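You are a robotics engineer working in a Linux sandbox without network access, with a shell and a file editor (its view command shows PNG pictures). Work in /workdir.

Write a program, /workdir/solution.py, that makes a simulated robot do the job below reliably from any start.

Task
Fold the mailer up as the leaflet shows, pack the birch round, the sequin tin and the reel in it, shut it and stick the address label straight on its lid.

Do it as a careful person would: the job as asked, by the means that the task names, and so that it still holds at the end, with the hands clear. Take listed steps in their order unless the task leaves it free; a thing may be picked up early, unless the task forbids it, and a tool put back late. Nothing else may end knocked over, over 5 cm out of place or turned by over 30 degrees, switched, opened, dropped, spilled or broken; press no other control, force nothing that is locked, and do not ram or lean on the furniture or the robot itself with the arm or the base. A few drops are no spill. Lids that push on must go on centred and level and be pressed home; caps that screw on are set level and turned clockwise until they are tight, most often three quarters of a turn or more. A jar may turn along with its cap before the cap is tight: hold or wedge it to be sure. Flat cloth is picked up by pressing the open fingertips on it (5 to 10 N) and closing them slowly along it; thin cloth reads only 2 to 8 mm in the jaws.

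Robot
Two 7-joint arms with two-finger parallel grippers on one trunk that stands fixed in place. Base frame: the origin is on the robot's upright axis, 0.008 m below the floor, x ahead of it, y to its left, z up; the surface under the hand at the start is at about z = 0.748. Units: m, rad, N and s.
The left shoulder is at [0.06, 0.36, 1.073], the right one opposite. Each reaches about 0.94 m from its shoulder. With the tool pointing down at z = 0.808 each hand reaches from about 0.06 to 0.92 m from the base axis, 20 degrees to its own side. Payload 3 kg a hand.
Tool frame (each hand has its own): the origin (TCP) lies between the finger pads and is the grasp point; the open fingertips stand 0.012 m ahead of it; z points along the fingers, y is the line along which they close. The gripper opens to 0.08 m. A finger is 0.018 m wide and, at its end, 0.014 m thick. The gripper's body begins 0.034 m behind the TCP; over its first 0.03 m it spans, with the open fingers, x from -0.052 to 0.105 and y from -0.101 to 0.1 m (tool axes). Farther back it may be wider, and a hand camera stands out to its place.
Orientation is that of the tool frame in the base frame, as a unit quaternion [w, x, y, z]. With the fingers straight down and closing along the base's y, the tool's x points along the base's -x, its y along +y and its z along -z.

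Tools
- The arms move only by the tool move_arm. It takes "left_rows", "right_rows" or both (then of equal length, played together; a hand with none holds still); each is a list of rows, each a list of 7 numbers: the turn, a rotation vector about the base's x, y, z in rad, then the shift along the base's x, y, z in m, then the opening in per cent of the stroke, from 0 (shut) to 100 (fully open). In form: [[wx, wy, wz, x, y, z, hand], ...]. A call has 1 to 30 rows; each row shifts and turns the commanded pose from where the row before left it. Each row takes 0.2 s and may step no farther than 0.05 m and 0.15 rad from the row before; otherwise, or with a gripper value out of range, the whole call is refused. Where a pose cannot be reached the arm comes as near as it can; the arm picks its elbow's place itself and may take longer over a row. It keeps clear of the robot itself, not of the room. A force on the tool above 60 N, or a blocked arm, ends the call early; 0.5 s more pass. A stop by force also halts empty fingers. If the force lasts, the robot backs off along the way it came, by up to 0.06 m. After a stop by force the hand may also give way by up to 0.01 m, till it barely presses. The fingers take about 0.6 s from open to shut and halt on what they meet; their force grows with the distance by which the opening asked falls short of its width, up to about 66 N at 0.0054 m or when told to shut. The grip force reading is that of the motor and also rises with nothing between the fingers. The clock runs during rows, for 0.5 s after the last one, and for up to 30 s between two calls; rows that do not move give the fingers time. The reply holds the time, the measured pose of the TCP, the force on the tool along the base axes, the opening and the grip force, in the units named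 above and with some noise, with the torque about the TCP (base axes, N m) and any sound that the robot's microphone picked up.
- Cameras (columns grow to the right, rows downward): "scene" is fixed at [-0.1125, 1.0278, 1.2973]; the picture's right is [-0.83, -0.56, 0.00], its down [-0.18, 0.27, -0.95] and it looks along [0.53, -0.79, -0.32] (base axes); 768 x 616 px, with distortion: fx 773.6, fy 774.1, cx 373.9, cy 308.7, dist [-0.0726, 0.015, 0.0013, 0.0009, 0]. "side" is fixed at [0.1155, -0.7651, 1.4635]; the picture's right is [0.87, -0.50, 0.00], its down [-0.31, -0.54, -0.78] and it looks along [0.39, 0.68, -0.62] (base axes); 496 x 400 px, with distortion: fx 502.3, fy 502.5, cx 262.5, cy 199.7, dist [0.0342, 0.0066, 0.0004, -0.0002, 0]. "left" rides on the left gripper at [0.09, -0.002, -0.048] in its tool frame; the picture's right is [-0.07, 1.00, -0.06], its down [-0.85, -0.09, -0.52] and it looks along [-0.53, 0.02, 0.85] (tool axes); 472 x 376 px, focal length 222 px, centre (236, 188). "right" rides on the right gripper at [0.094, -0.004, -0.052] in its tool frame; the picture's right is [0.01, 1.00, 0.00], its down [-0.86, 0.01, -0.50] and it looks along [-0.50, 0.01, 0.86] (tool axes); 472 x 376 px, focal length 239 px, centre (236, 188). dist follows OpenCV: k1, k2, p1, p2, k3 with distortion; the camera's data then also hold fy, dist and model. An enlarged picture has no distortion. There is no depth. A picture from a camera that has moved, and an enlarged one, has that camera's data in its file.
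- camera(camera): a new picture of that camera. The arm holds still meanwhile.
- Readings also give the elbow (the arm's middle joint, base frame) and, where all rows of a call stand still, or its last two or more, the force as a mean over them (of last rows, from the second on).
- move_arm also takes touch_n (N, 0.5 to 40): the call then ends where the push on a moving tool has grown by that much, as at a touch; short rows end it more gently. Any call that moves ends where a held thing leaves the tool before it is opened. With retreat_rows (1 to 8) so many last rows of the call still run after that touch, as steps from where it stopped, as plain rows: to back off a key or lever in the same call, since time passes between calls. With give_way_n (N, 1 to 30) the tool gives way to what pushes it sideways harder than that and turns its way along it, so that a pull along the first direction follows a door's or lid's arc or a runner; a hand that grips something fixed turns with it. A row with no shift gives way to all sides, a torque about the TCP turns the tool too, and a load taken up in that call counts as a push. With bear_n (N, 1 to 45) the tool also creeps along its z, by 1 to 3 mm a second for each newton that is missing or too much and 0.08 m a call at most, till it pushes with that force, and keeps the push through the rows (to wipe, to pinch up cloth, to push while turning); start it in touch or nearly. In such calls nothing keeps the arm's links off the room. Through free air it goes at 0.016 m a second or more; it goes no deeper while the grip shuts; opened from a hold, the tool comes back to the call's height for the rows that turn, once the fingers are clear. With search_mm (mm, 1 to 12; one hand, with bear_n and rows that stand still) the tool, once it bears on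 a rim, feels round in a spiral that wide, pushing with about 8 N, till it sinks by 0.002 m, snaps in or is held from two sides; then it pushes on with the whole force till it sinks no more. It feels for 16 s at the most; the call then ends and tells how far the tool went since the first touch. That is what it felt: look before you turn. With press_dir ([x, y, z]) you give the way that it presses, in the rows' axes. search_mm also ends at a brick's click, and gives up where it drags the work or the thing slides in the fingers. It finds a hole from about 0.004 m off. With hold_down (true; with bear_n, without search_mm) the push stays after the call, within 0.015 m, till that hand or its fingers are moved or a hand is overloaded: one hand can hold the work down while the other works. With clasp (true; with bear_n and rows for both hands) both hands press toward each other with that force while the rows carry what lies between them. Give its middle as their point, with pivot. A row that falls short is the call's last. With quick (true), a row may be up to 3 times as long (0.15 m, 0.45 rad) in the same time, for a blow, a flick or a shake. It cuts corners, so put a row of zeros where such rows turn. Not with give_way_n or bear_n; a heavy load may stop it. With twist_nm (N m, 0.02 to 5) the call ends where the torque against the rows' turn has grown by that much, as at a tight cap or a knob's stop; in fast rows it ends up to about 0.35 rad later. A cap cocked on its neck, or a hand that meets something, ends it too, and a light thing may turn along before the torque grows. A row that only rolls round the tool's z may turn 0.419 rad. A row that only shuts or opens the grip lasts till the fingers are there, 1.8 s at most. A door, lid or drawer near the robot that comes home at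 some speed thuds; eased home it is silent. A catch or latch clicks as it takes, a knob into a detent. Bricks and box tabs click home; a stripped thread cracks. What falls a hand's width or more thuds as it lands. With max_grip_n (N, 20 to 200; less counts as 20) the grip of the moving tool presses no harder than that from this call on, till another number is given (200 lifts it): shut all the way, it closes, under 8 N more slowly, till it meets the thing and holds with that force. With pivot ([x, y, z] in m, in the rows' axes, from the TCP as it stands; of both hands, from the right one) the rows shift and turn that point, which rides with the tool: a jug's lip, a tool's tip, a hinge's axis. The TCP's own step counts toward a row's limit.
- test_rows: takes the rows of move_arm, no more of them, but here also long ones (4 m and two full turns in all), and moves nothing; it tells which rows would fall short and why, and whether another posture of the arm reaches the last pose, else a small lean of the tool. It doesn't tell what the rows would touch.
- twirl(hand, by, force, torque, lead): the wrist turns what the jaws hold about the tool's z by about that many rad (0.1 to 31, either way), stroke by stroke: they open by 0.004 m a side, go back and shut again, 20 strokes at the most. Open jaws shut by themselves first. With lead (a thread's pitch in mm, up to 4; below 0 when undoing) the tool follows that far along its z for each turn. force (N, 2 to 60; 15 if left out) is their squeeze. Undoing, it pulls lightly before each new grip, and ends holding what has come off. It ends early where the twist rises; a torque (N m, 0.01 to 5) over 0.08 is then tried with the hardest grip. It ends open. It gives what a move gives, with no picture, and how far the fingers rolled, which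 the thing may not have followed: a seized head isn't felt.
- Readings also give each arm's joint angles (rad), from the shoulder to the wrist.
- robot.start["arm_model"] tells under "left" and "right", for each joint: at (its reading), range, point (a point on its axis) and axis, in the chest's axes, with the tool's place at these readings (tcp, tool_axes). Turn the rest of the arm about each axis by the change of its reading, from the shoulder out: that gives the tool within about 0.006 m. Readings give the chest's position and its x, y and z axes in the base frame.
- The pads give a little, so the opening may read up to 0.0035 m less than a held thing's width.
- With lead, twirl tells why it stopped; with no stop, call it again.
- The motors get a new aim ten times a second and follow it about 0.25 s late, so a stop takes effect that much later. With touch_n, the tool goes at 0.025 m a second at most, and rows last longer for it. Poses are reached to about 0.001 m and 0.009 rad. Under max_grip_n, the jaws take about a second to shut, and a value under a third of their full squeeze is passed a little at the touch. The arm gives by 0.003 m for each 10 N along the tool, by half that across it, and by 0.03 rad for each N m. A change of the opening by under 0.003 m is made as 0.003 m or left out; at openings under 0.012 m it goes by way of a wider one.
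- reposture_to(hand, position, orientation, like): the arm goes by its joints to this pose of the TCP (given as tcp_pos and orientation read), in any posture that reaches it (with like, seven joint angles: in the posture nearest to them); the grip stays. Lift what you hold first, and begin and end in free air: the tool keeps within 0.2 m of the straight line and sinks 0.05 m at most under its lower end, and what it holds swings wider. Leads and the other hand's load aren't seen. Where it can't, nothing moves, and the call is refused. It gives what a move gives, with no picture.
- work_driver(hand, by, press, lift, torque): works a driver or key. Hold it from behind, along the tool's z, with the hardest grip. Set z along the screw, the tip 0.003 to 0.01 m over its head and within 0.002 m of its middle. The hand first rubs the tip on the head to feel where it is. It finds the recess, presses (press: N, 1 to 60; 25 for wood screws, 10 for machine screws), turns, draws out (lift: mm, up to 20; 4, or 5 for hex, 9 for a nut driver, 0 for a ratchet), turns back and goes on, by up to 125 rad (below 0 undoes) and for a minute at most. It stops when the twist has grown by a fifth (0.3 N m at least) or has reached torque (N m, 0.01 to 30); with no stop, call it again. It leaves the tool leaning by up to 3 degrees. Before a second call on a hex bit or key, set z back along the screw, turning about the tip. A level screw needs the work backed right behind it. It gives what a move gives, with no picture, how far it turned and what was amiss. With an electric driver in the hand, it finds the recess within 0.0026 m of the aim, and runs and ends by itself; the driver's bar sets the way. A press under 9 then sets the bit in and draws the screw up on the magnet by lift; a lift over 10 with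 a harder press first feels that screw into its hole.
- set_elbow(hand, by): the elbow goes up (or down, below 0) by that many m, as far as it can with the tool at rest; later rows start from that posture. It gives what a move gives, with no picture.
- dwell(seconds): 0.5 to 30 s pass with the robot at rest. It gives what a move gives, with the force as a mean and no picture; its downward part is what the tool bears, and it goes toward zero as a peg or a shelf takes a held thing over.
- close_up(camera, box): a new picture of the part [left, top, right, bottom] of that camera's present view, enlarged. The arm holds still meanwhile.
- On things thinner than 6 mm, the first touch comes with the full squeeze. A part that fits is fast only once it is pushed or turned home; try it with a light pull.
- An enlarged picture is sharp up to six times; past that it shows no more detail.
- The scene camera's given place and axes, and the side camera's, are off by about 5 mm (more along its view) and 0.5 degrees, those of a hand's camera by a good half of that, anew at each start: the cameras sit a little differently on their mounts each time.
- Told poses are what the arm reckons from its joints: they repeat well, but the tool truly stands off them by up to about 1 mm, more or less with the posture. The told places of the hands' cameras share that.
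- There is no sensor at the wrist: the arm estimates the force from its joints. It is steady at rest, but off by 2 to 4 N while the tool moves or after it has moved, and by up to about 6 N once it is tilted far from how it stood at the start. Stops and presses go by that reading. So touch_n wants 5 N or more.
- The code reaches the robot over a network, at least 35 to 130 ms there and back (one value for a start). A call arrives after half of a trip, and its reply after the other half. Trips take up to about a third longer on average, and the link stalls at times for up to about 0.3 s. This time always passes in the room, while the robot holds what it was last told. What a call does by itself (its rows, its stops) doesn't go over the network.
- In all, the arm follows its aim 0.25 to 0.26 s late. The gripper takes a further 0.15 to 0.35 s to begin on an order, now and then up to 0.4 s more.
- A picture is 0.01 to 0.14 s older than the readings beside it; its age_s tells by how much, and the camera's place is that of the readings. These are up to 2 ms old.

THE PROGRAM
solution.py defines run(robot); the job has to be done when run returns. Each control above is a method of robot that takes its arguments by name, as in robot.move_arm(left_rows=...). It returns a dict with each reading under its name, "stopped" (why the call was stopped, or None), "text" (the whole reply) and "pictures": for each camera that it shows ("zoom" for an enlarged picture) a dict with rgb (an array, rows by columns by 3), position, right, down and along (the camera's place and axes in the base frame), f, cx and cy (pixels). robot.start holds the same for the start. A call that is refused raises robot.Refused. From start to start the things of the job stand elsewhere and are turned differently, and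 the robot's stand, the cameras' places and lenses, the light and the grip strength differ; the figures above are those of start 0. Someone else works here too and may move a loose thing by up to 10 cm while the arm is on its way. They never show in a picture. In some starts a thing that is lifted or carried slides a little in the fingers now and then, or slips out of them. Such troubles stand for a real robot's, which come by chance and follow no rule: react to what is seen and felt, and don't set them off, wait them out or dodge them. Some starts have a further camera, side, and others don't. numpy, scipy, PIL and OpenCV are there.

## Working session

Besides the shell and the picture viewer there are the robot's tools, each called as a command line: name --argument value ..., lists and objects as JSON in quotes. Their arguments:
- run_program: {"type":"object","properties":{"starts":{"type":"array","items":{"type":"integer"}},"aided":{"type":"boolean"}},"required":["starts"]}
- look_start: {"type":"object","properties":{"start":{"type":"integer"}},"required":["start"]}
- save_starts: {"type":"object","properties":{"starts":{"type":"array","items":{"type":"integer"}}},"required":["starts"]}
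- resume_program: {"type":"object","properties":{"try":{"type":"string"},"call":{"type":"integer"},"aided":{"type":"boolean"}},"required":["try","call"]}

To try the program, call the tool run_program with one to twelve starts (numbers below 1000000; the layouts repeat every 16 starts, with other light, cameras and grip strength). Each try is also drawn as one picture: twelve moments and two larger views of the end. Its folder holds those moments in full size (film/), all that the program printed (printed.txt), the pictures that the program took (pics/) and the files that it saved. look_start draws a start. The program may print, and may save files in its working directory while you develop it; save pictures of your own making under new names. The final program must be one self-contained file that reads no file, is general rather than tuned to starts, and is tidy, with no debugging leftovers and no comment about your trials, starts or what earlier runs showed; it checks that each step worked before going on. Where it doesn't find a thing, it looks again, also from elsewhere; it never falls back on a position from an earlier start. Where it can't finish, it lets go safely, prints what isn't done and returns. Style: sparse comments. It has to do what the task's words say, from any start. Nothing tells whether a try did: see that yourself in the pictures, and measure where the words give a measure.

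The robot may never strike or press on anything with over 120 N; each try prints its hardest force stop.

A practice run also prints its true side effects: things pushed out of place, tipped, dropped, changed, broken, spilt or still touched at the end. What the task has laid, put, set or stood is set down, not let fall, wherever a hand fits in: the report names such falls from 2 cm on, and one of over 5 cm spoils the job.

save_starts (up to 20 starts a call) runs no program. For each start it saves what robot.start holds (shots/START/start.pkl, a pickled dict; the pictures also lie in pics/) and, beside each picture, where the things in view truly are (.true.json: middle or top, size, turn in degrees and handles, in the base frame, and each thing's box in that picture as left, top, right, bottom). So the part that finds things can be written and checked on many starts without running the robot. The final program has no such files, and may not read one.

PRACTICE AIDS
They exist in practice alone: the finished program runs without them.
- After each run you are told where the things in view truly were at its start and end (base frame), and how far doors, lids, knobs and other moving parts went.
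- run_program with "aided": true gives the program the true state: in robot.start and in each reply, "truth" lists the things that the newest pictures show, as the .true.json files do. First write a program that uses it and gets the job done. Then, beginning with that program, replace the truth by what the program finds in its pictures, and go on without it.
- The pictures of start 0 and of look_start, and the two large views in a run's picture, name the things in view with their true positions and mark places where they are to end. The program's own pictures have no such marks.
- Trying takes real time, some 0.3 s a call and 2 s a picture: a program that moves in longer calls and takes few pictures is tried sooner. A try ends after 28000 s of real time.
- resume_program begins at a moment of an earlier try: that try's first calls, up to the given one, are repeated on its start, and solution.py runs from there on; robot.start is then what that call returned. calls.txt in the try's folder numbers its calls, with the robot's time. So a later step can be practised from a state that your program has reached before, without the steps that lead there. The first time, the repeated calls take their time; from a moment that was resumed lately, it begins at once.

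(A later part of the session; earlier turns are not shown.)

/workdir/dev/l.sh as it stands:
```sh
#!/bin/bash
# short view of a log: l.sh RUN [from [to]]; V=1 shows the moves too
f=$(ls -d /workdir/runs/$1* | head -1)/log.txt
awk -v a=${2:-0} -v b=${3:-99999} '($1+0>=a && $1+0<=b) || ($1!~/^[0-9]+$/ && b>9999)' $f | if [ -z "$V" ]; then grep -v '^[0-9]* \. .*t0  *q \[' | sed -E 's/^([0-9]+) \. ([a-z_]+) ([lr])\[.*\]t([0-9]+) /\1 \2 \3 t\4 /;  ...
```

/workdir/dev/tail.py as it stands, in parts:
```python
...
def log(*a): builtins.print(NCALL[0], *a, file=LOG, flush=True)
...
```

run_program --starts '[112,113,114,116,119,121,122,123,124,125]' --aided true

```text
start 112: the program ran to its end; ended at 1197 s after 534 calls; force stops 0; side effects: none; picture: runs/083_start112/film.png
truly, at the start (base frame, m): mailer middle [0.575, -0.023, 0.749], turned 170.0 degrees; birch round middle [0.485, 0.205, 0.765], turned 154.0 degrees; mailer inside top [0.574, -0.027, 0.751], turned 170.0 degrees; sequin tin middle [0.51, 0.287, 0.766], turned -8.0 degrees; reel middle [0.557, 0.351, 0.765], turned -3.0 degrees; address label middle [0.499, -0.47, 0.823], turned -100.0 degrees; goods board middle [0.529, 0.282, 0.753], turned -21.0 degrees; mailer left lid wing middle [0.653, -0.231, 0.749], turned to 0.0 degrees (shut 90.0, open 0.0); mailer lid middle [0.542, -0.211, 0.749], turned to 0.0 degrees (shut 90.0, open 0.0); mailer left back ear middle [0.679, -0.138, 0.749], turned to 0.0 degrees (shut 90.0, open 0.0); mailer back wall middle [0.558, -0.118, 0.749], turned to -0.0 degrees (shut 90.0, open 0.0); mailer tuck flap middle [0.526, -0.3, 0.749], turned to -0.0 degrees (shut 90.0, open 0.0); mailer front wall middle [0.592, 0.071, 0.749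], turned to 0.0 degrees (shut 90.0, open 0.0); mailer left outer wall middle [0.706, -0.047, 0.749], turned to 0.0 degrees (shut 90.0, open 0.0); mailer right front ear middle [0.471, 0.091, 0.749], turned to -0.0 degrees (shut 90.0, open 0.0); mailer right lid wing middle [0.431, -0.192, 0.749], turned to 0.0 degrees (shut 90.0, open 0.0)
truly, at the end (base frame, m): mailer middle [0.478, 0.007, 0.749], turned -89.0 degrees; birch round middle [0.455, 0.05, 0.759], turned 120.0 degrees; mailer inside top [0.482, 0.007, 0.751], turned -89.0 degrees; sequin tin middle [0.456, -0.045, 0.76], turned -44.0 degrees; reel middle [0.492, 0.004, 0.759], turned -37.0 degrees; address label middle [0.48, -0.014, 0.818], turned -89.0 degrees; goods board middle [0.529, 0.282, 0.753], turned -21.0 degrees; label feeder middle [0.525, -0.474, 0.785], turned -100.0 degrees; mailer left wall top middle [0.476, 0.102, 0.819], turned to 87.7 degrees (shut 90.0, open 0.0); mailer right wall top middle [0.48, -0.088, 0.819], turned to 88.5 degrees (shut 90.0, open 0.0); mailer left front ear middle [0.442, 0.101, 0.783], turned to 89.5 degrees (shut 90.0, open 0.0); mailer left outer wall middle [0.476, 0.105, 0.784], turned to 89.6 degrees (shut 90.0, open 0.0); mailer right front ear middle [0.446, -0.089, 0.783], turned to 89.5 degrees (shut 90.0, open 0.0); mailer right outer wall middle [0.48, -0.092, 0.784], turned to 89.6 degrees (shut 90.0, open 0.0); mailer left inner wall middle [0.476, 0.098, 0.785], turned to 91.7 degrees (shut 90.0, open 0.0); mailer left lid wing middle [0.478, 0.093, 0.79], turned to 92.2 degrees (shut 90.0, open 0.0)
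truly, parts that move: mailer left lid wing turns from 90 (shut) to 0 (open) degrees: 0 at the start, 0 to 155.8 on the way, 92.2 at the end; mailer lid turns from 90 (shut) to 0 (open) degrees: 0 at the start, -83.9 to 91.5 on the way, 91.3 at the end; mailer left back ear turns from 90 (shut) to 0 (open) degrees: 0 at the start, 0 to 144.4 on the way, 89.6 at the end; mailer back wall turns from 90 (shut) to 0 (open) degrees: -0 at the start, -0 to 92.2 on the way, 90.9 at the end; mailer tuck flap turns from 90 (shut) to 0 (open) degrees: -0 at the start, -0 to 113 on the way, 88.3 at the end; mailer front wall turns from 90 (shut) to 0 (open) degrees: 0 at the start, 0 to 152.3 on the way, 89.4 at the end; mailer left outer wall turns from 90 (shut) to 0 (open) degrees: 0 at the start, -0.3 to 90.4 on the way, 89.6 at the end; mailer right front ear turns from 90 (shut) to 0 (open) degrees: -0 at the start, -25.2 to 146.4 on the way, 89.5 at the end
creasing the front ear: the arm cannot bend it far enough
packing the sequin tin: stopped in row 1 (left hand): the held thing left the tool; the commanded pose is now the measured one

start 113: the program ran to its end; ended at 1071 s after 470 calls; force stops 0; side effects: none; picture: runs/083_start113/film.png
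truly, at the start (base frame, m): mailer middle [0.507, -0.033, 0.748], turned -124.0 degrees; birch round middle [0.665, 0.251, 0.763], turned 33.0 degrees; mailer inside top [0.51, -0.035, 0.749], turned -124.0 degrees; sequin tin middle [0.591, 0.293, 0.763], turned -99.0 degrees; reel middle [0.491, 0.292, 0.763], turned -59.0 degrees; address label middle [0.444, -0.402, 0.821], turned -96.0 degrees; goods board middle [0.589, 0.283, 0.75], turned 80.0 degrees; mailer left front ear middle [0.497, 0.122, 0.748], turned to -0.0 degrees (shut 90.0, open 0.0); mailer left inner wall middle [0.624, 0.14, 0.748], turned to 0.0 degrees (shut 90.0, open 0.0); mailer left wall top middle [0.603, 0.109, 0.748], turned to 0.0 degrees (shut 90.0, open 0.0); mailer left outer wall middle [0.582, 0.078, 0.748], turned to 0.0 degrees (shut 90.0, open 0.0); mailer right back ear middle [0.517, -0.187, 0.748], turned to 0.0 degrees (shut 90.0, open 0.0); mailer right outer wall middle [0.433, -0.143, 0.748], turned to 0.0 degrees (shut 90.0, open 0.0); mailer back wall middle [0.587, -0.087, 0.748], turned to -0.0 degrees (shut 90.0, open 0.0); mailer right wall top middle [0.411, -0.174, 0.748], turned to 0.0 degrees (shut 90.0, open 0.0); mailer right lid wing middle [0.602, -0.233, 0.748], turned to 0.0 degrees (shut 90.0, open 0.0)
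truly, at the end (base frame, m): mailer middle [0.482, -0.001, 0.748], turned -98.0 degrees; birch round middle [0.47, 0.044, 0.757], turned 29.0 degrees; mailer inside top [0.486, -0.002, 0.749], turned -98.0 degrees; sequin tin middle [0.453, -0.043, 0.758], turned -102.0 degrees; reel middle [0.497, -0.007, 0.757], turned -63.0 degrees; address label middle [0.479, -0.022, 0.816], turned -99.0 degrees; label feeder middle [0.469, -0.405, 0.784], turned -96.0 degrees; goods board middle [0.589, 0.283, 0.75], turned 80.0 degrees; mailer right wall top middle [0.468, -0.096, 0.817], turned to 88.3 degrees (shut 90.0, open 0.0); mailer left wall top middle [0.496, 0.093, 0.817], turned to 87.8 degrees (shut 90.0, open 0.0); mailer left front ear middle [0.462, 0.098, 0.781], turned to 89.5 degrees (shut 90.0, open 0.0); mailer right outer wall middle [0.468, -0.099, 0.782], turned to 89.6 degrees (shut 90.0, open 0.0); mailer right front ear middle [0.435, -0.091, 0.781], turned to 89.5 degrees (shut 90.0, open 0.0); mailer left outer wall middle [0.497, 0.096, 0.782], turned to 89.6 degrees (shut 90.0, open 0.0); mailer right lid wing middle [0.471, -0.088, 0.789], turned to 89.2 degrees (shut 90.0, open 0.0); mailer right inner wall middle [0.469, -0.092, 0.783], turned to 91.1 degrees (shut 90.0, open 0.0)
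truly, parts that move: mailer left front ear turns from 90 (shut) to 0 (open) degrees: -0 at the start, -47.5 to 145.5 on the way, 89.5 at the end; mailer left inner wall turns from 90 (shut) to 0 (open) degrees: 0 at the start, 0 to 129.1 on the way, 91.6 at the end; mailer left wall top turns from 90 (shut) to 0 (open) degrees: 0 at the start, -0.1 to 88.4 on the way, 87.8 at the end; mailer left outer wall turns from 90 (shut) to 0 (open) degrees: 0 at the start, 0 to 90.4 on the way, 89.6 at the end; mailer right back ear turns from 90 (shut) to 0 (open) degrees: 0 at the start, 0 to 146.5 on the way, 89.6 at the end; mailer right outer wall turns from 90 (shut) to 0 (open) degrees: 0 at the start, 0 to 90.4 on the way, 89.6 at the end; mailer back wall turns from 90 (shut) to 0 (open) degrees: -0 at the start, -0 to 92.2 on the way, 90.8 at the end; mailer right wall top turns from 90 (shut) to 0 (open) degrees: 0 at the start, 0 to 88.4 on the way, 88.3 at the end

start 114: the program ran to its end; ended at 1097 s after 503 calls; force stops 1, the hardest at 60 N; side effects: none; picture: runs/083_start114/film.png
truly, at the start (base frame, m): mailer middle [0.483, -0.074, 0.75], turned -136.0 degrees; birch round middle [0.478, 0.324, 0.765], turned 5.0 degrees; mailer inside top [0.485, -0.077, 0.751], turned -136.0 degrees; sequin tin middle [0.575, 0.279, 0.765], turned -75.0 degrees; reel middle [0.651, 0.294, 0.766], turned 84.0 degrees; address label middle [0.453, -0.46, 0.823], turned -82.0 degrees; mailer lid middle [0.616, -0.21, 0.75], turned to 0.0 degrees (shut 90.0, open 0.0); mailer back wall middle [0.55, -0.143, 0.75], turned to -0.0 degrees (shut 90.0, open 0.0); mailer right lid wing middle [0.535, -0.29, 0.75], turned to 0.0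 degrees (shut 90.0, open 0.0); mailer right back ear middle [0.461, -0.227, 0.75], turned to 0.0 degrees (shut 90.0, open 0.0); mailer tuck flap middle [0.679, -0.275, 0.75], turned to -0.0 degrees (shut 90.0, open 0.0); mailer left lid wing middle [0.697, -0.132, 0.75], turned to 0.0 degrees (shut 90.0, open 0.0); goods board middle [0.567, 0.285, 0.753], turned -101.0 degrees; mailer left back ear middle [0.636, -0.056, 0.75], turned to 0.0 degrees (shut 90.0, open 0.0); mailer left front ear middle [0.504, 0.079, 0.75], turned to -0.0 degrees (shut 90.0, open 0.0); mailer right outer wall middle [0.387, -0.167, 0.75], turned to 0.0 degrees (shut 90.0, open 0.0)
truly, at the end (base frame, m): mailer middle [0.464, -0.007, 0.75], turned -95.0 degrees; birch round middle [0.448, 0.037, 0.759], turned 5.0 degrees; mailer inside top [0.468, -0.007, 0.751], turned -95.0 degrees; sequin tin middle [0.438, -0.05, 0.759], turned -74.0 degrees; reel middle [0.481, -0.011, 0.76], turned 85.0 degrees; address label middle [0.463, -0.027, 0.818], turned -96.0 degrees; label feeder middle [0.479, -0.457, 0.786], turned -82.0 degrees; goods board middle [0.567, 0.285, 0.753], turned -101.0 degrees; mailer left wall top middle [0.472, 0.088, 0.819], turned to 88.3 degrees (shut 90.0, open 0.0); mailer right wall top middle [0.456, -0.102, 0.819], turned to 88.3 degrees (shut 90.0, open 0.0); mailer left front ear middle [0.438, 0.091, 0.783], turned to 89.5 degrees (shut 90.0, open 0.0); mailer left outer wall middle [0.472, 0.091, 0.785], turned to 89.6 degrees (shut 90.0, open 0.0); mailer right outer wall middle [0.456, -0.105, 0.785], turned to 89.6 degrees (shut 90.0, open 0.0); mailer left inner wall middle [0.472, 0.084, 0.785], turned to 91.1 degrees (shut 90.0, open 0.0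); mailer right front ear middle [0.422, -0.099, 0.783], turned to 89.5 degrees (shut 90.0, open 0.0); mailer left lid wing middle [0.472, 0.079, 0.791], turned to 92.7 degrees (shut 90.0, open 0.0)
truly, parts that move: mailer lid turns from 90 (shut) to 0 (open) degrees: 0 at the start, -82.8 to 91.5 on the way, 91.2 at the end; mailer back wall turns from 90 (shut) to 0 (open) degrees: -0 at the start, -0 to 92.2 on the way, 91 at the end; mailer right lid wing turns from 90 (shut) to 0 (open) degrees: 0 at the start, 0 to 155.9 on the way, 92.1 at the end; mailer right back ear turns from 90 (shut) to 0 (open) degrees: 0 at the start, 0 to 143.8 on the way, 89.6 at the end; mailer tuck flap turns from 90 (shut) to 0 (open) degrees: -0 at the start, -0 to 110.4 on the way, 88.4 at the end; mailer left lid wing turns from 90 (shut) to 0 (open) degrees: 0 at the start, 0 to 156.4 on the way, 92.7 at the end; mailer left back ear turns from 90 (shut) to 0 (open) degrees: 0 at the start, 0 to 144.5 on the way, 89.6 at the end; mailer left front ear turns from 90 (shut) to 0 (open) degrees: -0 at the start, -54 to 145.7 on the way, 89.5 at the end
creasing the inner: stopped in row 8 (right hand): the force on the tool passed its limit at 60 N (the readings are from after the stop); the commande

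start 116: the program ran to its end; ended at 948 s after 393 calls; force stops 0; side effects: none; picture: runs/083_start116/film.png
truly, at the start (base frame, m): mailer middle [0.448, -0.058, 0.734], turned -92.0 degrees; birch round middle [0.649, 0.358, 0.749], turned -47.0 degrees; mailer inside top [0.452, -0.058, 0.736], turned -92.0 degrees; sequin tin middle [0.57, 0.342, 0.75], turned -123.0 degrees; reel middle [0.507, 0.307, 0.75], turned 167.0 degrees; address label middle [0.462, -0.363, 0.808], turned -97.0 degrees; mailer back wall middle [0.544, -0.061, 0.734], turned to -0.0 degrees (shut 90.0, open 0.0); mailer lid middle [0.638, -0.064, 0.734], turned to -0.0 degrees (shut 90.0, open 0.0); mailer right back ear middle [0.538, -0.183, 0.734], turned to 0.0 degrees (shut 90.0, open 0.0); mailer right lid wing middle [0.635, -0.177, 0.734], turned to 0.0 degrees (shut 90.0, open 0.0); mailer right outer wall middle [0.443, -0.19, 0.734], turned to 0.0 degrees (shut 90.0, open 0.0); mailer left back ear middle [0.547, 0.062, 0.734], turned to 0.0 degrees (shut 90.0, open 0.0); mailer tuck flap middle [0.729, -0.067, 0.734], turned to -0.0 degrees (shut 90.0, open 0.0); mailer left lid wing middle [0.642, 0.049, 0.734], turned to 0.0 degrees (shut 90.0, open 0.0); goods board middle [0.588, 0.319, 0.737], turned 117.0 degrees; mailer right wall top middle [0.442, -0.228, 0.734], turned to 0.0 degrees (shut 90.0, open 0.0)
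truly, at the end (base frame, m): mailer middle [0.394, -0.018, 0.735], turned -90.0 degrees; birch round middle [0.649, 0.358, 0.749], turned -47.0 degrees; mailer inside top [0.398, -0.018, 0.736], turned -90.0 degrees; sequin tin middle [0.57, 0.342, 0.75], turned -123.0 degrees; reel middle [0.507, 0.307, 0.75], turned 167.0 degrees; address label middle [0.462, -0.363, 0.808], turned -97.0 degrees; label feeder middle [0.487, -0.367, 0.77], turned -97.0 degrees; mailer left inner wall middle [0.393, 0.126, 0.824], turned to 44.9 degrees (shut 90.0, open 0.0); mailer right inner wall middle [0.395, -0.217, 0.759], turned to 41.4 degrees (shut 90.0, open 0.0); mailer left wall top middle [0.393, 0.13, 0.787], turned to 8.4 degrees (shut 90.0, open 0.0); mailer right wall top middle [0.394, -0.189, 0.735], turned to 2.8 degrees (shut 90.0, open 0.0); goods board middle [0.588, 0.319, 0.737], turned 117.0 degrees; mailer left outer wall middle [0.393, 0.104, 0.76], turned to 46.5 degrees (shut 90.0, open 0.0); mailer left back ear middle [0.46, 0.079, 0.777], turned to 86.1 degrees (shut 90.0, open 0.0); mailer right outer wall middle [0.394, -0.151, 0.734], turned to -0.0 degrees (shut 90.0, open 0.0); mailer right back ear middle [0.461, -0.115, 0.777], turned to 86.3 degrees (shut 90.0, open 0.0)
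truly, parts that move: mailer back wall turns from 90 (shut) to 0 (open) degrees: -0 at the start, -0 to 92.2 on the way, 43.6 at the end; mailer lid turns from 90 (shut) to 0 (open) degrees: -0 at the start, -83.7 to 0.7 on the way, -19.3 at the end; mailer right back ear turns from 90 (shut) to 0 (open) degrees: 0 at the start, 0 to 146.3 on the way, 86.3 at the end; mailer right lid wing turns from 90 (shut) to 0 (open) degrees: 0 at the start, 0 to 156.7 on the way, 89.9 at the end; mailer right outer wall turns from 90 (shut) to 0 (open) degrees: 0 at the start, 0 to 6.1 on the way, -0 at the end; mailer left back ear turns from 90 (shut) to 0 (open) degrees: 0 at the start, 0 to 145.7 on the way, 86.1 at the end; mailer tuck flap turns from 90 (shut) to 0 (open) degrees: -0 at the start, -0 to 108.8 on the way, 62.9 at the end; mailer left lid wing turns from 90 (shut) to 0 (open) degrees: 0 at the start, 0 to 157 on the way, 92.7 at the end
locking the first side wall: the mailer does not look as expected
locking the first side wall: the mailer does not look as expected
locking the first side wall: the mailer does not look as expected
locking the first side wall: the mailer does not look as expected
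Gave up at locking the first side wall. Not done: fold the mailer, pack the goods, shut the lid, stick the label on.

start 119: the program ran to its end; ended at 1255 s after 553 calls; force stops 2, the hardest at 60 N; side effects: none; picture: runs/083_start119/film.png
truly, at the start (base frame, m): mailer middle [0.497, -0.277, 0.736], turned -68.0 degrees; birch round middle [0.638, 0.214, 0.751], turned -86.0 degrees; mailer inside top [0.501, -0.275, 0.737], turned -68.0 degrees; sequin tin middle [0.464, 0.173, 0.752], turned -57.0 degrees; reel middle [0.557, 0.194, 0.752], turned 77.0 degrees; address label middle [0.413, -0.544, 0.81], turned -115.0 degrees; goods board middle [0.572, 0.185, 0.739], turned 100.0 degrees; mailer right outer wall middle [0.546, -0.401, 0.736], turned to 0.0 degrees (shut 90.0, open 0.0); mailer right front ear middle [0.454, -0.426, 0.736], turned to -0.0 degrees (shut 90.0, open 0.0); mailer right wall top middle [0.56, -0.436, 0.736], turned to 0.0 degrees (shut 90.0, open 0.0); mailer front wall middle [0.408, -0.312, 0.736], turned to 0.0 degrees (shut 90.0, open 0.0); mailer right back ear middle [0.63, -0.356, 0.736], turned to 0.0 degrees (shut 90.0, open 0.0); mailer right inner wall middle [0.573, -0.47, 0.736], turned to 0.0 degrees (shut 90.0, open 0.0); mailer back wall middle [0.586, -0.242, 0.736], turned to -0.0 degrees (shut 90.0, open 0.0); label feeder middle [0.437, -0.555, 0.772], turned -115.0 degrees; mailer left lid wing middle [0.633, -0.102, 0.736], turned to 0.0 degrees (shut 90.0, open 0.0)
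truly, at the end (base frame, m): mailer middle [0.479, -0.005, 0.736], turned -90.0 degrees; birch round middle [0.458, 0.037, 0.745], turned -126.0 degrees; mailer inside top [0.483, -0.005, 0.737], turned -90.0 degrees; sequin tin middle [0.456, -0.051, 0.745], turned -97.0 degrees; reel middle [0.494, -0.008, 0.746], turned 38.0 degrees; address label middle [0.481, -0.027, 0.805], turned -90.0 degrees; label feeder middle [0.437, -0.555, 0.772], turned -115.0 degrees; mailer left wall top middle [0.478, 0.09, 0.805], turned to 87.5 degrees (shut 90.0, open 0.0); mailer right wall top middle [0.479, -0.101, 0.805], turned to 89.5 degrees (shut 90.0, open 0.0); mailer left front ear middle [0.444, 0.089, 0.769], turned to 89.5 degrees (shut 90.0, open 0.0); mailer left outer wall middle [0.478, 0.093, 0.771], turned to 89.6 degrees (shut 90.0, open 0.0); mailer right front ear middle [0.445, -0.101, 0.769], turned to 89.5 degrees (shut 90.0, open 0.0); goods board middle [0.572, 0.185, 0.739], turned 100.0 degrees; mailer left inner wall middle [0.478, 0.086, 0.771], turned to 91.9 degrees (shut 90.0, open 0.0); mailer right outer wall middle [0.479, -0.104, 0.771], turned to 89.6 degrees (shut 90.0, open 0.0); mailer left lid wing middle [0.479, 0.08, 0.777], turned to 93.2 degrees (shut 90.0, open 0.0)
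truly, parts that move: mailer right outer wall turns from 90 (shut) to 0 (open) degrees: 0 at the start, 0 to 90.5 on the way, 89.6 at the end; mailer right front ear turns from 90 (shut) to 0 (open) degrees: -0 at the start, -56 to 144.8 on the way, 89.5 at the end; mailer right wall top turns from 90 (shut) to 0 (open) degrees: 0 at the start, 0 to 90.6 on the way, 89.5 at the end; mailer front wall turns from 90 (shut) to 0 (open) degrees: 0 at the start, 0 to 154.3 on the way, 89.4 at the end; mailer right back ear turns from 90 (shut) to 0 (open) degrees: 0 at the start, 0 to 143.8 on the way, 89.6 at the end; mailer right inner wall turns from 90 (shut) to 0 (open) degrees: 0 at the start, 0 to 133.8 on the way, 89.9 at the end; mailer back wall turns from 90 (shut) to 0 (open) degrees: -0 at the start, -0 to 92.2 on the way, 91 at the end; mailer left lid wing turns from 90 (shut) to 0 (open) degrees: 0 at the start, 0 to 157.2 on the way, 93.2 at the end
folding the front wall: stopped in row 11 (left hand): the force on the tool passed its limit at 60 N (the readings are from after the stop); the comm
creasing the flap: stopped in row 3 (left hand): the force on the tool passed its limit at 60 N (the readings are from after the stop); the commanded

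start 121: the program ran to its end; ended at 1225 s after 551 calls; force stops 0; side effects: none; picture: runs/083_start121/film.png
truly, at the start (base frame, m): mailer middle [0.561, -0.032, 0.745], turned -112.0 degrees; birch round middle [0.551, 0.308, 0.761], turned 96.0 degrees; mailer inside top [0.565, -0.034, 0.746], turned -112.0 degrees; sequin tin middle [0.491, 0.271, 0.761], turned 116.0 degrees; reel middle [0.657, 0.348, 0.76], turned -4.0 degrees; address label middle [0.596, -0.401, 0.819], turned -68.0 degrees; goods board middle [0.566, 0.321, 0.748], turned -73.0 degrees; mailer right outer wall middle [0.511, -0.156, 0.745], turned to 0.0 degrees (shut 90.0, open 0.0); mailer right wall top middle [0.497, -0.191, 0.745], turned to 0.0 degrees (shut 90.0, open 0.0); mailer right back ear middle [0.603, -0.182, 0.745], turned to 0.0 degrees (shut 90.0, open 0.0); mailer right inner wall middle [0.483, -0.225, 0.745], turned to 0.0 degrees (shut 90.0, open 0.0); mailer right front ear middle [0.427, -0.11, 0.745], turned to -0.0 degrees (shut 90.0, open 0.0); mailer back wall middle [0.65, -0.069, 0.745], turned to -0.0 degrees (shut 90.0, open 0.0); mailer left inner wall middle [0.64, 0.16, 0.745], turned to 0.0 degrees (shut 90.0, open 0.0); mailer front wall middle [0.473, 0.004, 0.745], turned to 0.0 degrees (shut 90.0, open 0.0); mailer left front ear middle [0.52, 0.117, 0.745], turned to -0.0 degrees (shut 90.0, open 0.0)
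truly, at the end (base frame, m): mailer middle [0.511, 0.03, 0.745], turned -85.0 degrees; birch round middle [0.487, 0.071, 0.754], turned 101.0 degrees; mailer inside top [0.515, 0.03, 0.746], turned -85.0 degrees; sequin tin middle [0.492, -0.018, 0.755], turned 121.0 degrees; reel middle [0.526, 0.028, 0.754], turned 1.0 degrees; address label middle [0.508, 0.011, 0.814], turned -85.0 degrees; goods board middle [0.566, 0.321, 0.748], turned -73.0 degrees; label feeder middle [0.62, -0.391, 0.781], turned -68.0 degrees; mailer left wall top middle [0.503, 0.124, 0.814], turned to 88.0 degrees (shut 90.0, open 0.0); mailer right wall top middle [0.519, -0.065, 0.814], turned to 88.2 degrees (shut 90.0, open 0.0); mailer left front ear middle [0.468, 0.121, 0.778], turned to 89.5 degrees (shut 90.0, open 0.0); mailer right front ear middle [0.485, -0.068, 0.778], turned to 89.5 degrees (shut 90.0, open 0.0); mailer left outer wall middle [0.502, 0.128, 0.78], turned to 89.6 degrees (shut 90.0, open 0.0); mailer left inner wall middle [0.503, 0.121, 0.78], turned to 91.4 degrees (shut 90.0, open 0.0); mailer left lid wing middle [0.504, 0.115, 0.786], turned to 92.5 degrees (shut 90.0, open 0.0); mailer right outer wall middle [0.519, -0.069, 0.78], turned to 89.6 degrees (shut 90.0, open 0.0)
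truly, parts that move: mailer right outer wall turns from 90 (shut) to 0 (open) degrees: 0 at the start, 0 to 90.4 on the way, 89.6 at the end; mailer right wall top turns from 90 (shut) to 0 (open) degrees: 0 at the start, 0 to 88.4 on the way, 88.2 at the end; mailer right back ear turns from 90 (shut) to 0 (open) degrees: 0 at the start, 0 to 143.5 on the way, 89.6 at the end; mailer right inner wall turns from 90 (shut) to 0 (open) degrees: 0 at the start, 0 to 130.8 on the way, 91.2 at the end; mailer right front ear turns from 90 (shut) to 0 (open) degrees: -0 at the start, -47 to 146.1 on the way, 89.5 at the end; mailer back wall turns from 90 (shut) to 0 (open) degrees: -0 at the start, -0 to 92.2 on the way, 91 at the end; mailer left inner wall turns from 90 (shut) to 0 (open) degrees: 0 at the start, 0 to 129.5 on the way, 91.4 at the end; mailer front wall turns from 90 (shut) to 0 (open) degrees: 0 at the start, 0 to 151.7 on the way, 89.4 at the end
finding the things: the board or the label is not seen

start 122: the program ran to its end; ended at 1172 s after 538 calls; force stops 1, the hardest at 60 N; side effects: none; picture: runs/083_start122/film.png
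truly, at the start (base frame, m): mailer middle [0.479, -0.068, 0.743], turned -87.0 degrees; birch round middle [0.449, 0.339, 0.758], turned 166.0 degrees; mailer inside top [0.483, -0.068, 0.745], turned -87.0 degrees; sequin tin middle [0.525, 0.308, 0.758], turned 34.0 degrees; reel middle [0.572, 0.235, 0.759], turned 80.0 degrees; address label middle [0.481, -0.391, 0.817], turned -106.0 degrees; goods board middle [0.512, 0.303, 0.746], turned -132.0 degrees; mailer right back ear middle [0.58, -0.185, 0.743], turned to 0.0 degrees (shut 90.0, open 0.0); label feeder middle [0.506, -0.399, 0.779], turned -106.0 degrees; mailer right lid wing middle [0.676, -0.169, 0.743], turned to 0.0 degrees (shut 90.0, open 0.0); mailer right wall top middle [0.489, -0.238, 0.743], turned to 0.0 degrees (shut 90.0, open 0.0); mailer right inner wall middle [0.491, -0.276, 0.743], turned to 0.0 degrees (shut 90.0, open 0.0); mailer right outer wall middle [0.486, -0.201, 0.743], turned to 0.0 degrees (shut 90.0, open 0.0); mailer back wall middle [0.575, -0.062, 0.743], turned to -0.0 degrees (shut 90.0, open 0.0); mailer lid middle [0.669, -0.057, 0.743], turned to 0.0 degrees (shut 90.0, open 0.0); mailer right front ear middle [0.391, -0.196, 0.743], turned to -0.0 degrees (shut 90.0, open 0.0)
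truly, at the end (base frame, m): mailer middle [0.491, -0.044, 0.743], turned -113.0 degrees; birch round middle [0.486, 0.009, 0.752], turned 150.0 degrees; mailer inside top [0.495, -0.045, 0.745], turned -113.0 degrees; sequin tin middle [0.443, -0.078, 0.753], turned 16.0 degrees; reel middle [0.501, -0.051, 0.753], turned 63.0 degrees; address label middle [0.497, -0.07, 0.848], turned -113.0 degrees; label feeder middle [0.506, -0.398, 0.779], turned -106.0 degrees; goods board middle [0.512, 0.303, 0.746], turned -132.0 degrees; mailer right lid wing middle [0.455, -0.122, 0.827], turned to 92.4 degrees (shut 90.0, open 0.0); mailer right wall top middle [0.454, -0.131, 0.812], turned to 88.2 degrees (shut 90.0, open 0.0); mailer right outer wall middle [0.453, -0.134, 0.778], turned to 89.6 degrees (shut 90.0, open 0.0); mailer right back ear middle [0.485, -0.145, 0.776], turned to 89.6 degrees (shut 90.0, open 0.0); mailer right inner wall middle [0.456, -0.128, 0.778], turned to 91.2 degrees (shut 90.0, open 0.0); mailer right front ear middle [0.423, -0.118, 0.776], turned to 89.6 degrees (shut 90.0, open 0.0); mailer left lid wing middle [0.523, 0.036, 0.827], turned to 92.4 degrees (shut 90.0, open 0.0); mailer left wall top middle [0.529, 0.044, 0.812], turned to 89.5 degrees (shut 90.0, open 0.0)
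truly, parts that move: mailer right back ear turns from 90 (shut) to 0 (open) degrees: 0 at the start, 0 to 143.7 on the way, 89.6 at the end; mailer right lid wing turns from 90 (shut) to 0 (open) degrees: 0 at the start, 0 to 156.5 on the way, 92.4 at the end; mailer right wall top turns from 90 (shut) to 0 (open) degrees: 0 at the start, 0 to 88.5 on the way, 88.2 at the end; mailer right inner wall turns from 90 (shut) to 0 (open) degrees: 0 at the start, 0 to 129.5 on the way, 91.2 at the end; mailer right outer wall turns from 90 (shut) to 0 (open) degrees: 0 at the start, 0 to 90.5 on the way, 89.6 at the end; mailer back wall turns from 90 (shut) to 0 (open) degrees: -0 at the start, -0 to 92.2 on the way, 91.1 at the end; mailer lid turns from 90 (shut) to 0 (open) degrees: 0 at the start, -82.6 to 87 on the way, 53.3 at the end; mailer right front ear turns from 90 (shut) to 0 (open) degrees: -0 at the start, -60 to 145.4 on the way, 89.6 at the end
folding the front wall: stopped in row 8 (left hand): the force on the tool passed its limit at 60 N (the readings are from after the stop); the comma
packing the sequin tin: it is no longer where it was
pressing the label down: the mailer does not look as expected
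pressing the label down: the mailer does not look as expected
pressing the label down: the mailer does not look as expected
pressing the label down: the mailer does not look as expected
Gave up at pressing the label down. Not done: stick the label on.

start 123: the program ran to its end; ended at 1058 s after 477 calls; force stops 0; side effects: none; picture: runs/083_start123/film.png
truly, at the start (base frame, m): mailer middle [0.566, -0.018, 0.746], turned -124.0 degrees; birch round middle [0.525, 0.378, 0.762], turned -173.0 degrees; mailer inside top [0.569, -0.021, 0.748], turned -124.0 degrees; sequin tin middle [0.45, 0.372, 0.762], turned 99.0 degrees; reel middle [0.614, 0.406, 0.763], turned 97.0 degrees; address label middle [0.644, -0.348, 0.82], turned -66.0 degrees; mailer right back ear middle [0.577, -0.173, 0.746], turned to 0.0 degrees (shut 90.0, open 0.0); mailer back wall middle [0.646, -0.072, 0.746], turned to -0.0 degrees (shut 90.0, open 0.0); mailer right lid wing middle [0.662, -0.218, 0.746], turned to 0.0 degrees (shut 90.0, open 0.0); mailer right outer wall middle [0.492, -0.129, 0.746], turned to 0.0 degrees (shut 90.0, open 0.0); mailer lid middle [0.724, -0.124, 0.746], turned to -0.0 degrees (shut 90.0, open 0.0); mailer right wall top middle [0.471, -0.161, 0.746], turned to 0.0 degrees (shut 90.0, open 0.0); label feeder middle [0.668, -0.338, 0.782], turned -66.0 degrees; mailer right inner wall middle [0.451, -0.192, 0.746], turned to 0.0 degrees (shut 90.0, open 0.0); mailer tuck flap middle [0.8, -0.174, 0.746], turned to -0.0 degrees (shut 90.0, open 0.0); goods board middle [0.541, 0.369, 0.75], turned -79.0 degrees
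truly, at the end (base frame, m): mailer middle [0.497, 0.011, 0.746], turned -84.0 degrees; birch round middle [0.473, 0.05, 0.756], turned -167.0 degrees; sequin tin middle [0.478, -0.039, 0.756], turned 105.0 degrees; reel middle [0.512, 0.009, 0.757], turned 102.0 degrees; address label middle [0.499, -0.008, 0.815], turned -84.0 degrees; goods board middle [0.541, 0.369, 0.75], turned -79.0 degrees; mailer left wall top middle [0.487, 0.106, 0.816], turned to 88.1 degrees (shut 90.0, open 0.0); mailer right wall top middle [0.506, -0.084, 0.816], turned to 88.2 degrees (shut 90.0, open 0.0); mailer left front ear middle [0.453, 0.102, 0.78], turned to 89.5 degrees (shut 90.0, open 0.0); mailer left outer wall middle [0.487, 0.109, 0.781], turned to 89.6 degrees (shut 90.0, open 0.0); mailer right front ear middle [0.472, -0.087, 0.78], turned to 89.5 degrees (shut 90.0, open 0.0); mailer left inner wall middle [0.487, 0.102, 0.782], turned to 91.3 degrees (shut 90.0, open 0.0); mailer left lid wing middle [0.489, 0.097, 0.787], turned to 92.2 degrees (shut 90.0, open 0.0); mailer right outer wall middle [0.506, -0.087, 0.781], turned to 89.6 degrees (shut 90.0, open 0.0); mailer left back ear middle [0.52, 0.109, 0.779], turned to 89.6 degrees (shut 90.0, open 0.0); label feeder middle [0.668, -0.338, 0.782], turned -66.0 degrees
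truly, parts that move: mailer right back ear turns from 90 (shut) to 0 (open) degrees: 0 at the start, 0 to 143.5 on the way, 89.6 at the end; mailer back wall turns from 90 (shut) to 0 (open) degrees: -0 at the start, -0.1 to 92.2 on the way, 91 at the end; mailer right lid wing turns from 90 (shut) to 0 (open) degrees: 0 at the start, 0 to 156.5 on the way, 92.3 at the end; mailer right outer wall turns from 90 (shut) to 0 (open) degrees: 0 at the start, 0 to 90.5 on the way, 89.6 at the end; mailer lid turns from 90 (shut) to 0 (open) degrees: -0 at the start, -82.2 to 91.5 on the way, 91.2 at the end; mailer right wall top turns from 90 (shut) to 0 (open) degrees: 0 at the start, 0 to 88.4 on the way, 88.2 at the end; mailer right inner wall turns from 90 (shut) to 0 (open) degrees: 0 at the start, 0 to 134.2 on the way, 91.2 at the end; mailer tuck flap turns from 90 (shut) to 0 (open) degrees: -0 at the start, -0 to 109.6 on the way, 88.4 at the end

start 124: the program ran to its end; ended at 1101 s after 487 calls; force stops 0; side effects: none; picture: runs/083_start124/film.png
truly, at the start (base frame, m): mailer middle [0.537, 0.086, 0.733], turned -101.0 degrees; birch round middle [0.528, 0.483, 0.749], turned -114.0 degrees; mailer inside top [0.54, 0.085, 0.735], turned -101.0 degrees; sequin tin middle [0.462, 0.54, 0.749], turned 56.0 degrees; reel middle [0.409, 0.581, 0.749], turned -126.0 degrees; address label middle [0.518, -0.225, 0.807], turned -84.0 degrees; mailer right outer wall middle [0.512, -0.045, 0.733], turned to 0.0 degrees (shut 90.0, open 0.0); mailer right wall top middle [0.504, -0.082, 0.733], turned to 0.0 degrees (shut 90.0, open 0.0); mailer right back ear middle [0.607, -0.052, 0.733], turned to 0.0 degrees (shut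 90.0, open 0.0); mailer right inner wall middle [0.497, -0.118, 0.733], turned to 0.0 degrees (shut 90.0, open 0.0); mailer right front ear middle [0.421, -0.016, 0.733], turned to -0.0 degrees (shut 90.0, open 0.0); mailer back wall middle [0.631, 0.068, 0.733], turned to -0.0 degrees (shut 90.0, open 0.0); label feeder middle [0.544, -0.222, 0.769], turned -84.0 degrees; mailer front wall middle [0.442, 0.104, 0.733], turned to 0.0 degrees (shut 90.0, open 0.0); goods board middle [0.468, 0.514, 0.736], turned -129.0 degrees; mailer right lid wing middle [0.703, -0.061, 0.733], turned to 0.0 degrees (shut 90.0, open 0.0)
truly, at the end (base frame, m): mailer middle [0.486, 0.081, 0.733], turned -89.0 degrees; birch round middle [0.465, 0.122, 0.742], turned -113.0 degrees; mailer inside top [0.49, 0.081, 0.735], turned -89.0 degrees; sequin tin middle [0.462, 0.036, 0.743], turned 67.0 degrees; reel middle [0.5, 0.077, 0.743], turned -126.0 degrees; address label middle [0.487, 0.062, 0.802], turned -90.0 degrees; label feeder middle [0.544, -0.222, 0.769], turned -84.0 degrees; goods board middle [0.468, 0.514, 0.736], turned -129.0 degrees; mailer left wall top middle [0.485, 0.176, 0.803], turned to 88.6 degrees (shut 90.0, open 0.0); mailer right wall top middle [0.487, -0.014, 0.803], turned to 87.6 degrees (shut 90.0, open 0.0); mailer left front ear middle [0.451, 0.176, 0.767], turned to 89.5 degrees (shut 90.0, open 0.0); mailer right front ear middle [0.453, -0.014, 0.767], turned to 89.5 degrees (shut 90.0, open 0.0); mailer left outer wall middle [0.485, 0.18, 0.768], turned to 89.6 degrees (shut 90.0, open 0.0); mailer right outer wall middle [0.487, -0.017, 0.768], turned to 89.6 degrees (shut 90.0, open 0.0); mailer left inner wall middle [0.485, 0.173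, 0.769], turned to 90.8 degrees (shut 90.0, open 0.0); mailer left lid wing middle [0.486, 0.167, 0.774], turned to 92.9 degrees (shut 90.0, open 0.0)
truly, parts that move: mailer right outer wall turns from 90 (shut) to 0 (open) degrees: 0 at the start, 0 to 90.5 on the way, 89.6 at the end; mailer right wall top turns from 90 (shut) to 0 (open) degrees: 0 at the start, 0 to 87.8 on the way, 87.6 at the end; mailer right back ear turns from 90 (shut) to 0 (open) degrees: 0 at the start, 0 to 144.1 on the way, 89.6 at the end; mailer right inner wall turns from 90 (shut) to 0 (open) degrees: 0 at the start, 0 to 132.2 on the way, 91.8 at the end; mailer right front ear turns from 90 (shut) to 0 (open) degrees: -0 at the start, -58.3 to 147.4 on the way, 89.5 at the end; mailer back wall turns from 90 (shut) to 0 (open) degrees: -0 at the start, -0 to 92.2 on the way, 91 at the end; mailer front wall turns from 90 (shut) to 0 (open) degrees: 0 at the start, 0 to 155 on the way, 89.4 at the end; mailer right lid wing turns from 90 (shut) to 0 (open) degrees: 0 at the start, 0 to 156.9 on the way, 92.8 at the end

start 125: the program ran to its end; ended at 1085 s after 489 calls; force stops 0; side effects: none; picture: runs/083_start125/film.png
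truly, at the start (base frame, m): mailer middle [0.444, -0.164, 0.748], turned -110.0 degrees; birch round middle [0.414, 0.293, 0.764], turned 20.0 degrees; mailer inside top [0.448, -0.166, 0.75], turned -110.0 degrees; sequin tin middle [0.458, 0.251, 0.764], turned 109.0 degrees; reel middle [0.532, 0.202, 0.764], turned 78.0 degrees; address label middle [0.479, -0.455, 0.822], turned -86.0 degrees; mailer right outer wall middle [0.398, -0.289, 0.748], turned to 0.0 degrees (shut 90.0, open 0.0); mailer right back ear middle [0.49, -0.312, 0.748], turned to 0.0 degrees (shut 90.0, open 0.0); mailer back wall middle [0.534, -0.198, 0.748], turned to -0.0 degrees (shut 90.0, open 0.0); mailer right wall top middle [0.385, -0.324, 0.748], turned to 0.0 degrees (shut 90.0, open 0.0); goods board middle [0.478, 0.263, 0.751], turned 57.0 degrees; mailer right inner wall middle [0.371, -0.359, 0.748], turned to 0.0 degrees (shut 90.0, open 0.0); mailer right front ear middle [0.313, -0.246, 0.748], turned to -0.0 degrees (shut 90.0, open 0.0); mailer front wall middle [0.355, -0.131, 0.748], turned to 0.0 degrees (shut 90.0, open 0.0); label feeder middle [0.505, -0.453, 0.784], turned -86.0 degrees; mailer right lid wing middle [0.584, -0.337, 0.748], turned to 0.0 degrees (shut 90.0, open 0.0)
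truly, at the end (base frame, m): mailer middle [0.47, 0.002, 0.748], turned -89.0 degrees; birch round middle [0.449, 0.045, 0.758], turned 35.0 degrees; mailer inside top [0.474, 0.002, 0.75], turned -89.0 degrees; sequin tin middle [0.448, -0.043, 0.758], turned 114.0 degrees; reel middle [0.485, -0.001, 0.758], turned 83.0 degrees; address label middle [0.471, -0.018, 0.817], turned -90.0 degrees; label feeder middle [0.505, -0.453, 0.784], turned -86.0 degrees; goods board middle [0.478, 0.263, 0.751], turned 57.0 degrees; mailer left wall top middle [0.469, 0.098, 0.817], turned to 89.3 degrees (shut 90.0, open 0.0); mailer right wall top middle [0.471, -0.093, 0.817], turned to 88.3 degrees (shut 90.0, open 0.0); mailer left front ear middle [0.435, 0.097, 0.782], turned to 89.5 degrees (shut 90.0, open 0.0); mailer left outer wall middle [0.469, 0.101, 0.783], turned to 89.6 degrees (shut 90.0, open 0.0); mailer right front ear middle [0.437, -0.093, 0.782], turned to 89.5 degrees (shut 90.0, open 0.0); mailer right outer wall middle [0.471, -0.096, 0.783], turned to 89.6 degrees (shut 90.0, open 0.0); mailer left inner wall middle [0.469, 0.094, 0.783], turned to 90.1 degrees (shut 90.0, open 0.0); mailer left lid wing middle [0.47, 0.089, 0.789], turned to 92.0 degrees (shut 90.0, open 0.0)
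truly, parts that move: mailer right outer wall turns from 90 (shut) to 0 (open) degrees: 0 at the start, 0 to 90.5 on the way, 89.6 at the end; mailer right back ear turns from 90 (shut) to 0 (open) degrees: 0 at the start, 0 to 145.4 on the way, 89.6 at the end; mailer back wall turns from 90 (shut) to 0 (open) degrees: -0 at the start, -0 to 91.9 on the way, 91.1 at the end; mailer right wall top turns from 90 (shut) to 0 (open) degrees: 0 at the start, 0 to 88.4 on the way, 88.3 at the end; mailer right inner wall turns from 90 (shut) to 0 (open) degrees: 0 at the start, 0 to 132.2 on the way, 91.1 at the end; mailer right front ear turns from 90 (shut) to 0 (open) degrees: -0 at the start, -48.7 to 147.4 on the way, 89.5 at the end; mailer front wall turns from 90 (shut) to 0 (open) degrees: 0 at the start, 0 to 152.2 on the way, 89.3 at the end; mailer right lid wing turns from 90 (shut) to 0 (open) degrees: 0 at the start, 0 to 156.7 on the way, 92.5 at the end
```

```bash
cd /workdir; cat > dev/p.sh <<'E'
#!/bin/bash
# p.sh RUN 'print pattern' before after : the log round the first such print
n=$(grep -m1 "PRINT.*$2" /workdir/runs/$1/log.txt | cut -d' ' -f1)
V=1 /workdir/dev/l.sh $1 $((n-$3)) $((n+${4:-0})) | grep -v " spot \| way " | sed -E 's/hand out of reach.*\(row [0-9]+://; s/stopped in row.*limit at/STOP/; s/\(the readings.*//' | cut -c1-${W:-150}
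E
chmod +x dev/p.sh; dev/p.sh 083_start116 "first side" 22 16 | grep -v "travel\|rise.*t0 *$"; echo; dev/p.sh 083_start114 "creasing the inner" 6; echo; dev/p.sh 083_start119 "front wall" 6;  dev/p.sh 083_start119 "flap" 4; echo; dev/p.sh 083_start122 "front wall" 5
```

```text
235 . approach l[-250.9 -11.9 125.1] F[0 -1 1] w0.0 M[442 -17 -89]t0
236 . sweep l[-251.6 -11.8 23.6] F[-2 0 1] w0.0 M[441 -17 -89]t0 BW=89 L=-50
237 . sweep l[-105.9 -11.8 99.8] F[-3 -1 1] w0.0 M[439 -18 -89]t0 LOW=57 LWT=10 LIW=78
239 . sweep l[-218.1 -11.6 94.3] F[-2 0 1] w0.0 M[385 -20 -89]t2 BW=44 L=-4 LOW=28 LWT=1 LIW=45
240 . roll l[-234.8 -11.5 97.3] F[0 0 1] w32.1 M[385 -20 -89]t2
241 . roll l[-99.7 -11.5 76.4] F[-4 -1 2] w31.9 M[385 -22 -89]t1 LFE=90 LBE=92 LOW=90 LWT=7 LIW=60
242 . squeeze l[-90.8 -10.4 73.4] F[-3 -2 5] w26.0 M[385 -21 -89]t0 LFE=95 LWT=19 LIW=78
243 . loosen l[-91.2 -9.9 74.9] F[-1 1 3] w26.0 M[385 -19 -90]t0 LFE=90 LWT=16 LIW=74
244 . rise l[-91.6 -10.2 123.4] F[-1 0 3] w26.0 M[384 -20 -89]t0 LBE=86 LOW=60 LWT=9 LIW=52
245 . rise l[-91.7 -10. 239.6] F[-2 0 1] w26.0 M[384 -20 -89]t0 LIW=46
248 fit 0.22 err [57.6 3.7 0.5] BW:90/41 L:-52/-4 LWT:60/9 LIW:24/46
248 fit 0.54 err [151. -23.6 64.9] BW:89/41 L:-53/-4 LWT:60/9 LIW:35/46
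248 fit 0.54 err [150.9 -23.8 65.1] BW:89/41 L:-53/-4 LWT:60/9 LIW:34/46
251 . reposture l[-250.7 -12.2 238.9] F[-1 1 0] w0.0 M[384 -20 -89]t0
253 fit 0.05 err [151.2 -25.3 65.7] BW:89/42 L:-53/-4 LWT:60/9 LIW:34/46
253 fit 0.33 err [-2.7 45. -4.8] BW:89/42 L:-53/-4 LWT:61/9 LIW:35/46
253 fit 0.52 err [-0.7 42.3 -0.3] BW:89/42 L:-53/-4 LWT:61/9 LIW:35/46
257 fit 0.27 err [-1.9 41.5 -0.2] BW:89/42 L:-53/-5 LWT:62/9 LIW:36/46
257 fit 0.00 err [94. 20.9 54.9] BW:90/42 L:-53/-5 LWT:61/9 LIW:35/46
257 fit 0.05 err [94.3 18.6 55.2] BW:91/42 L:-52/-5 LWT:61/9 LIW:35/46
257 PRINT locking the first side wall: the mailer does not look as expected
259 . loosen l[-250.2 -12. 125.9] F[-2 0 1] w15.0 M[384 -20 -89]t0
262 . loosen r[129.5 131.3 90.5] F[0 -1 0] w17.6 M[383 -20 -89]t0 L=-21
272 fit 0.22 err [1.3 43.6 -0.6] BW:121/42 L:-38/-21 LIW:36/46
272 fit 0.56 err [0.5 -0.8 -0.2] L:-40/-21 LLW:96/93 LIW:31/46
272 fit 0.69 err [0.3 -0.5 -0.1] BW:45/42 L:-26/-21 LIW:30/46

116 . close l[-60.5 -61.4 38.6] F[0 0 0] w3.0 M[381 -81 -95]t0
117 . slide l[400.6 50.1 38.7] F[0 -1 -1] w3.0 M[451 -20 -100]t0
118 . travel r[258.8 -0.8 125.2] F[-1 1 1] w0.0 M[451 -20 -100]t0
119 fit 0.87 err [-0. -0.9 0.1] 
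120 . approach r[258.8 0.6 125. ] F[0 2 0] w0.0 M[451 -20 -100]t0
121 . lift r[258.6 0.8 6.7] F[-2 0 0] w0.0 M[451 -20 -100]t0
122 . lift r[259.4 0.6 0.3] F[1 1 0] w9.9 M[451 -20 -100]t0 STOP 60 N 
122 PRINT creasing the inner: STOP 60 N 

63 . approach r[85.3 32.9 125.8] F[1 0 0] w79.9 M[473 -155 -90]t0
64 . take r[85.2 33. 9.2] F[-1 -1 0] w79.9 M[473 -155 -90]t0
65 . bear r[85.2 32.8 2.8] F[1 -8 25] w79.9 M[473 -155 -90]t0
66 . travel l[-70.6 -150.3 125.9] F[0 1 0] w0.0 M[473 -155 -90]t0
67 fit 0.82 err [-0.5 -2. -0.6] RFE:-30/-0
68 . approach l[-70. -149.6 125.3] F[-1 2 0] w0.0 M[473 -155 -90]t0
69 . fold l[-70.5 -148.6 22. ] F[1 1 1] w0.0 M[473 -155 -90]t0 STOP 60 N 
69 PRINT folding the front wall: STOP 60 N 
110 . travel l[-72.3 105.3 125.2] F[-1 0 0] w79.9 M[390 -126 -70]t0
111 fit 0.88 err [0.8 -2.2 0.4] 
112 . approach l[-71.3 105.1 125.4] F[1 0 0] w79.9 M[390 -126 -70]t0
113 . take l[-71.3 105.1 9.2] F[-1 0 0] w79.9 M[390 -126 -70]t0
114 . bear l[-71.6 105. 5.1] F[0 0 1] w79.9 M[390 -126 -70]t0 STOP 60 N 
114 PRINT creasing the flap: STOP 60 N 

34 . bear r[84.9 33.6 3.3] F[0 -8 23] w80.0 M[479 -68 -87]t0
35 . travel l[-69.6 -150.5 125.4] F[-1 0 1] w0.0 M[479 -68 -87]t0
36 fit 0.87 err [0.4 -0.8 0.3] 
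37 . approach l[-69.3 -149.2 125.5] F[0 0 0] w0.0 M[479 -68 -87]t0
38 . lift l[-69.9 -150.1 7.1] F[0 -1 0] w0.0 M[479 -68 -87]t0
39 . lift l[-69.7 -150.1 0.3] F[0 0 1] w10.1 M[479 -68 -87]t0 STOP 60 N 
39 PRINT folding the front wall: STOP 60 N 
```

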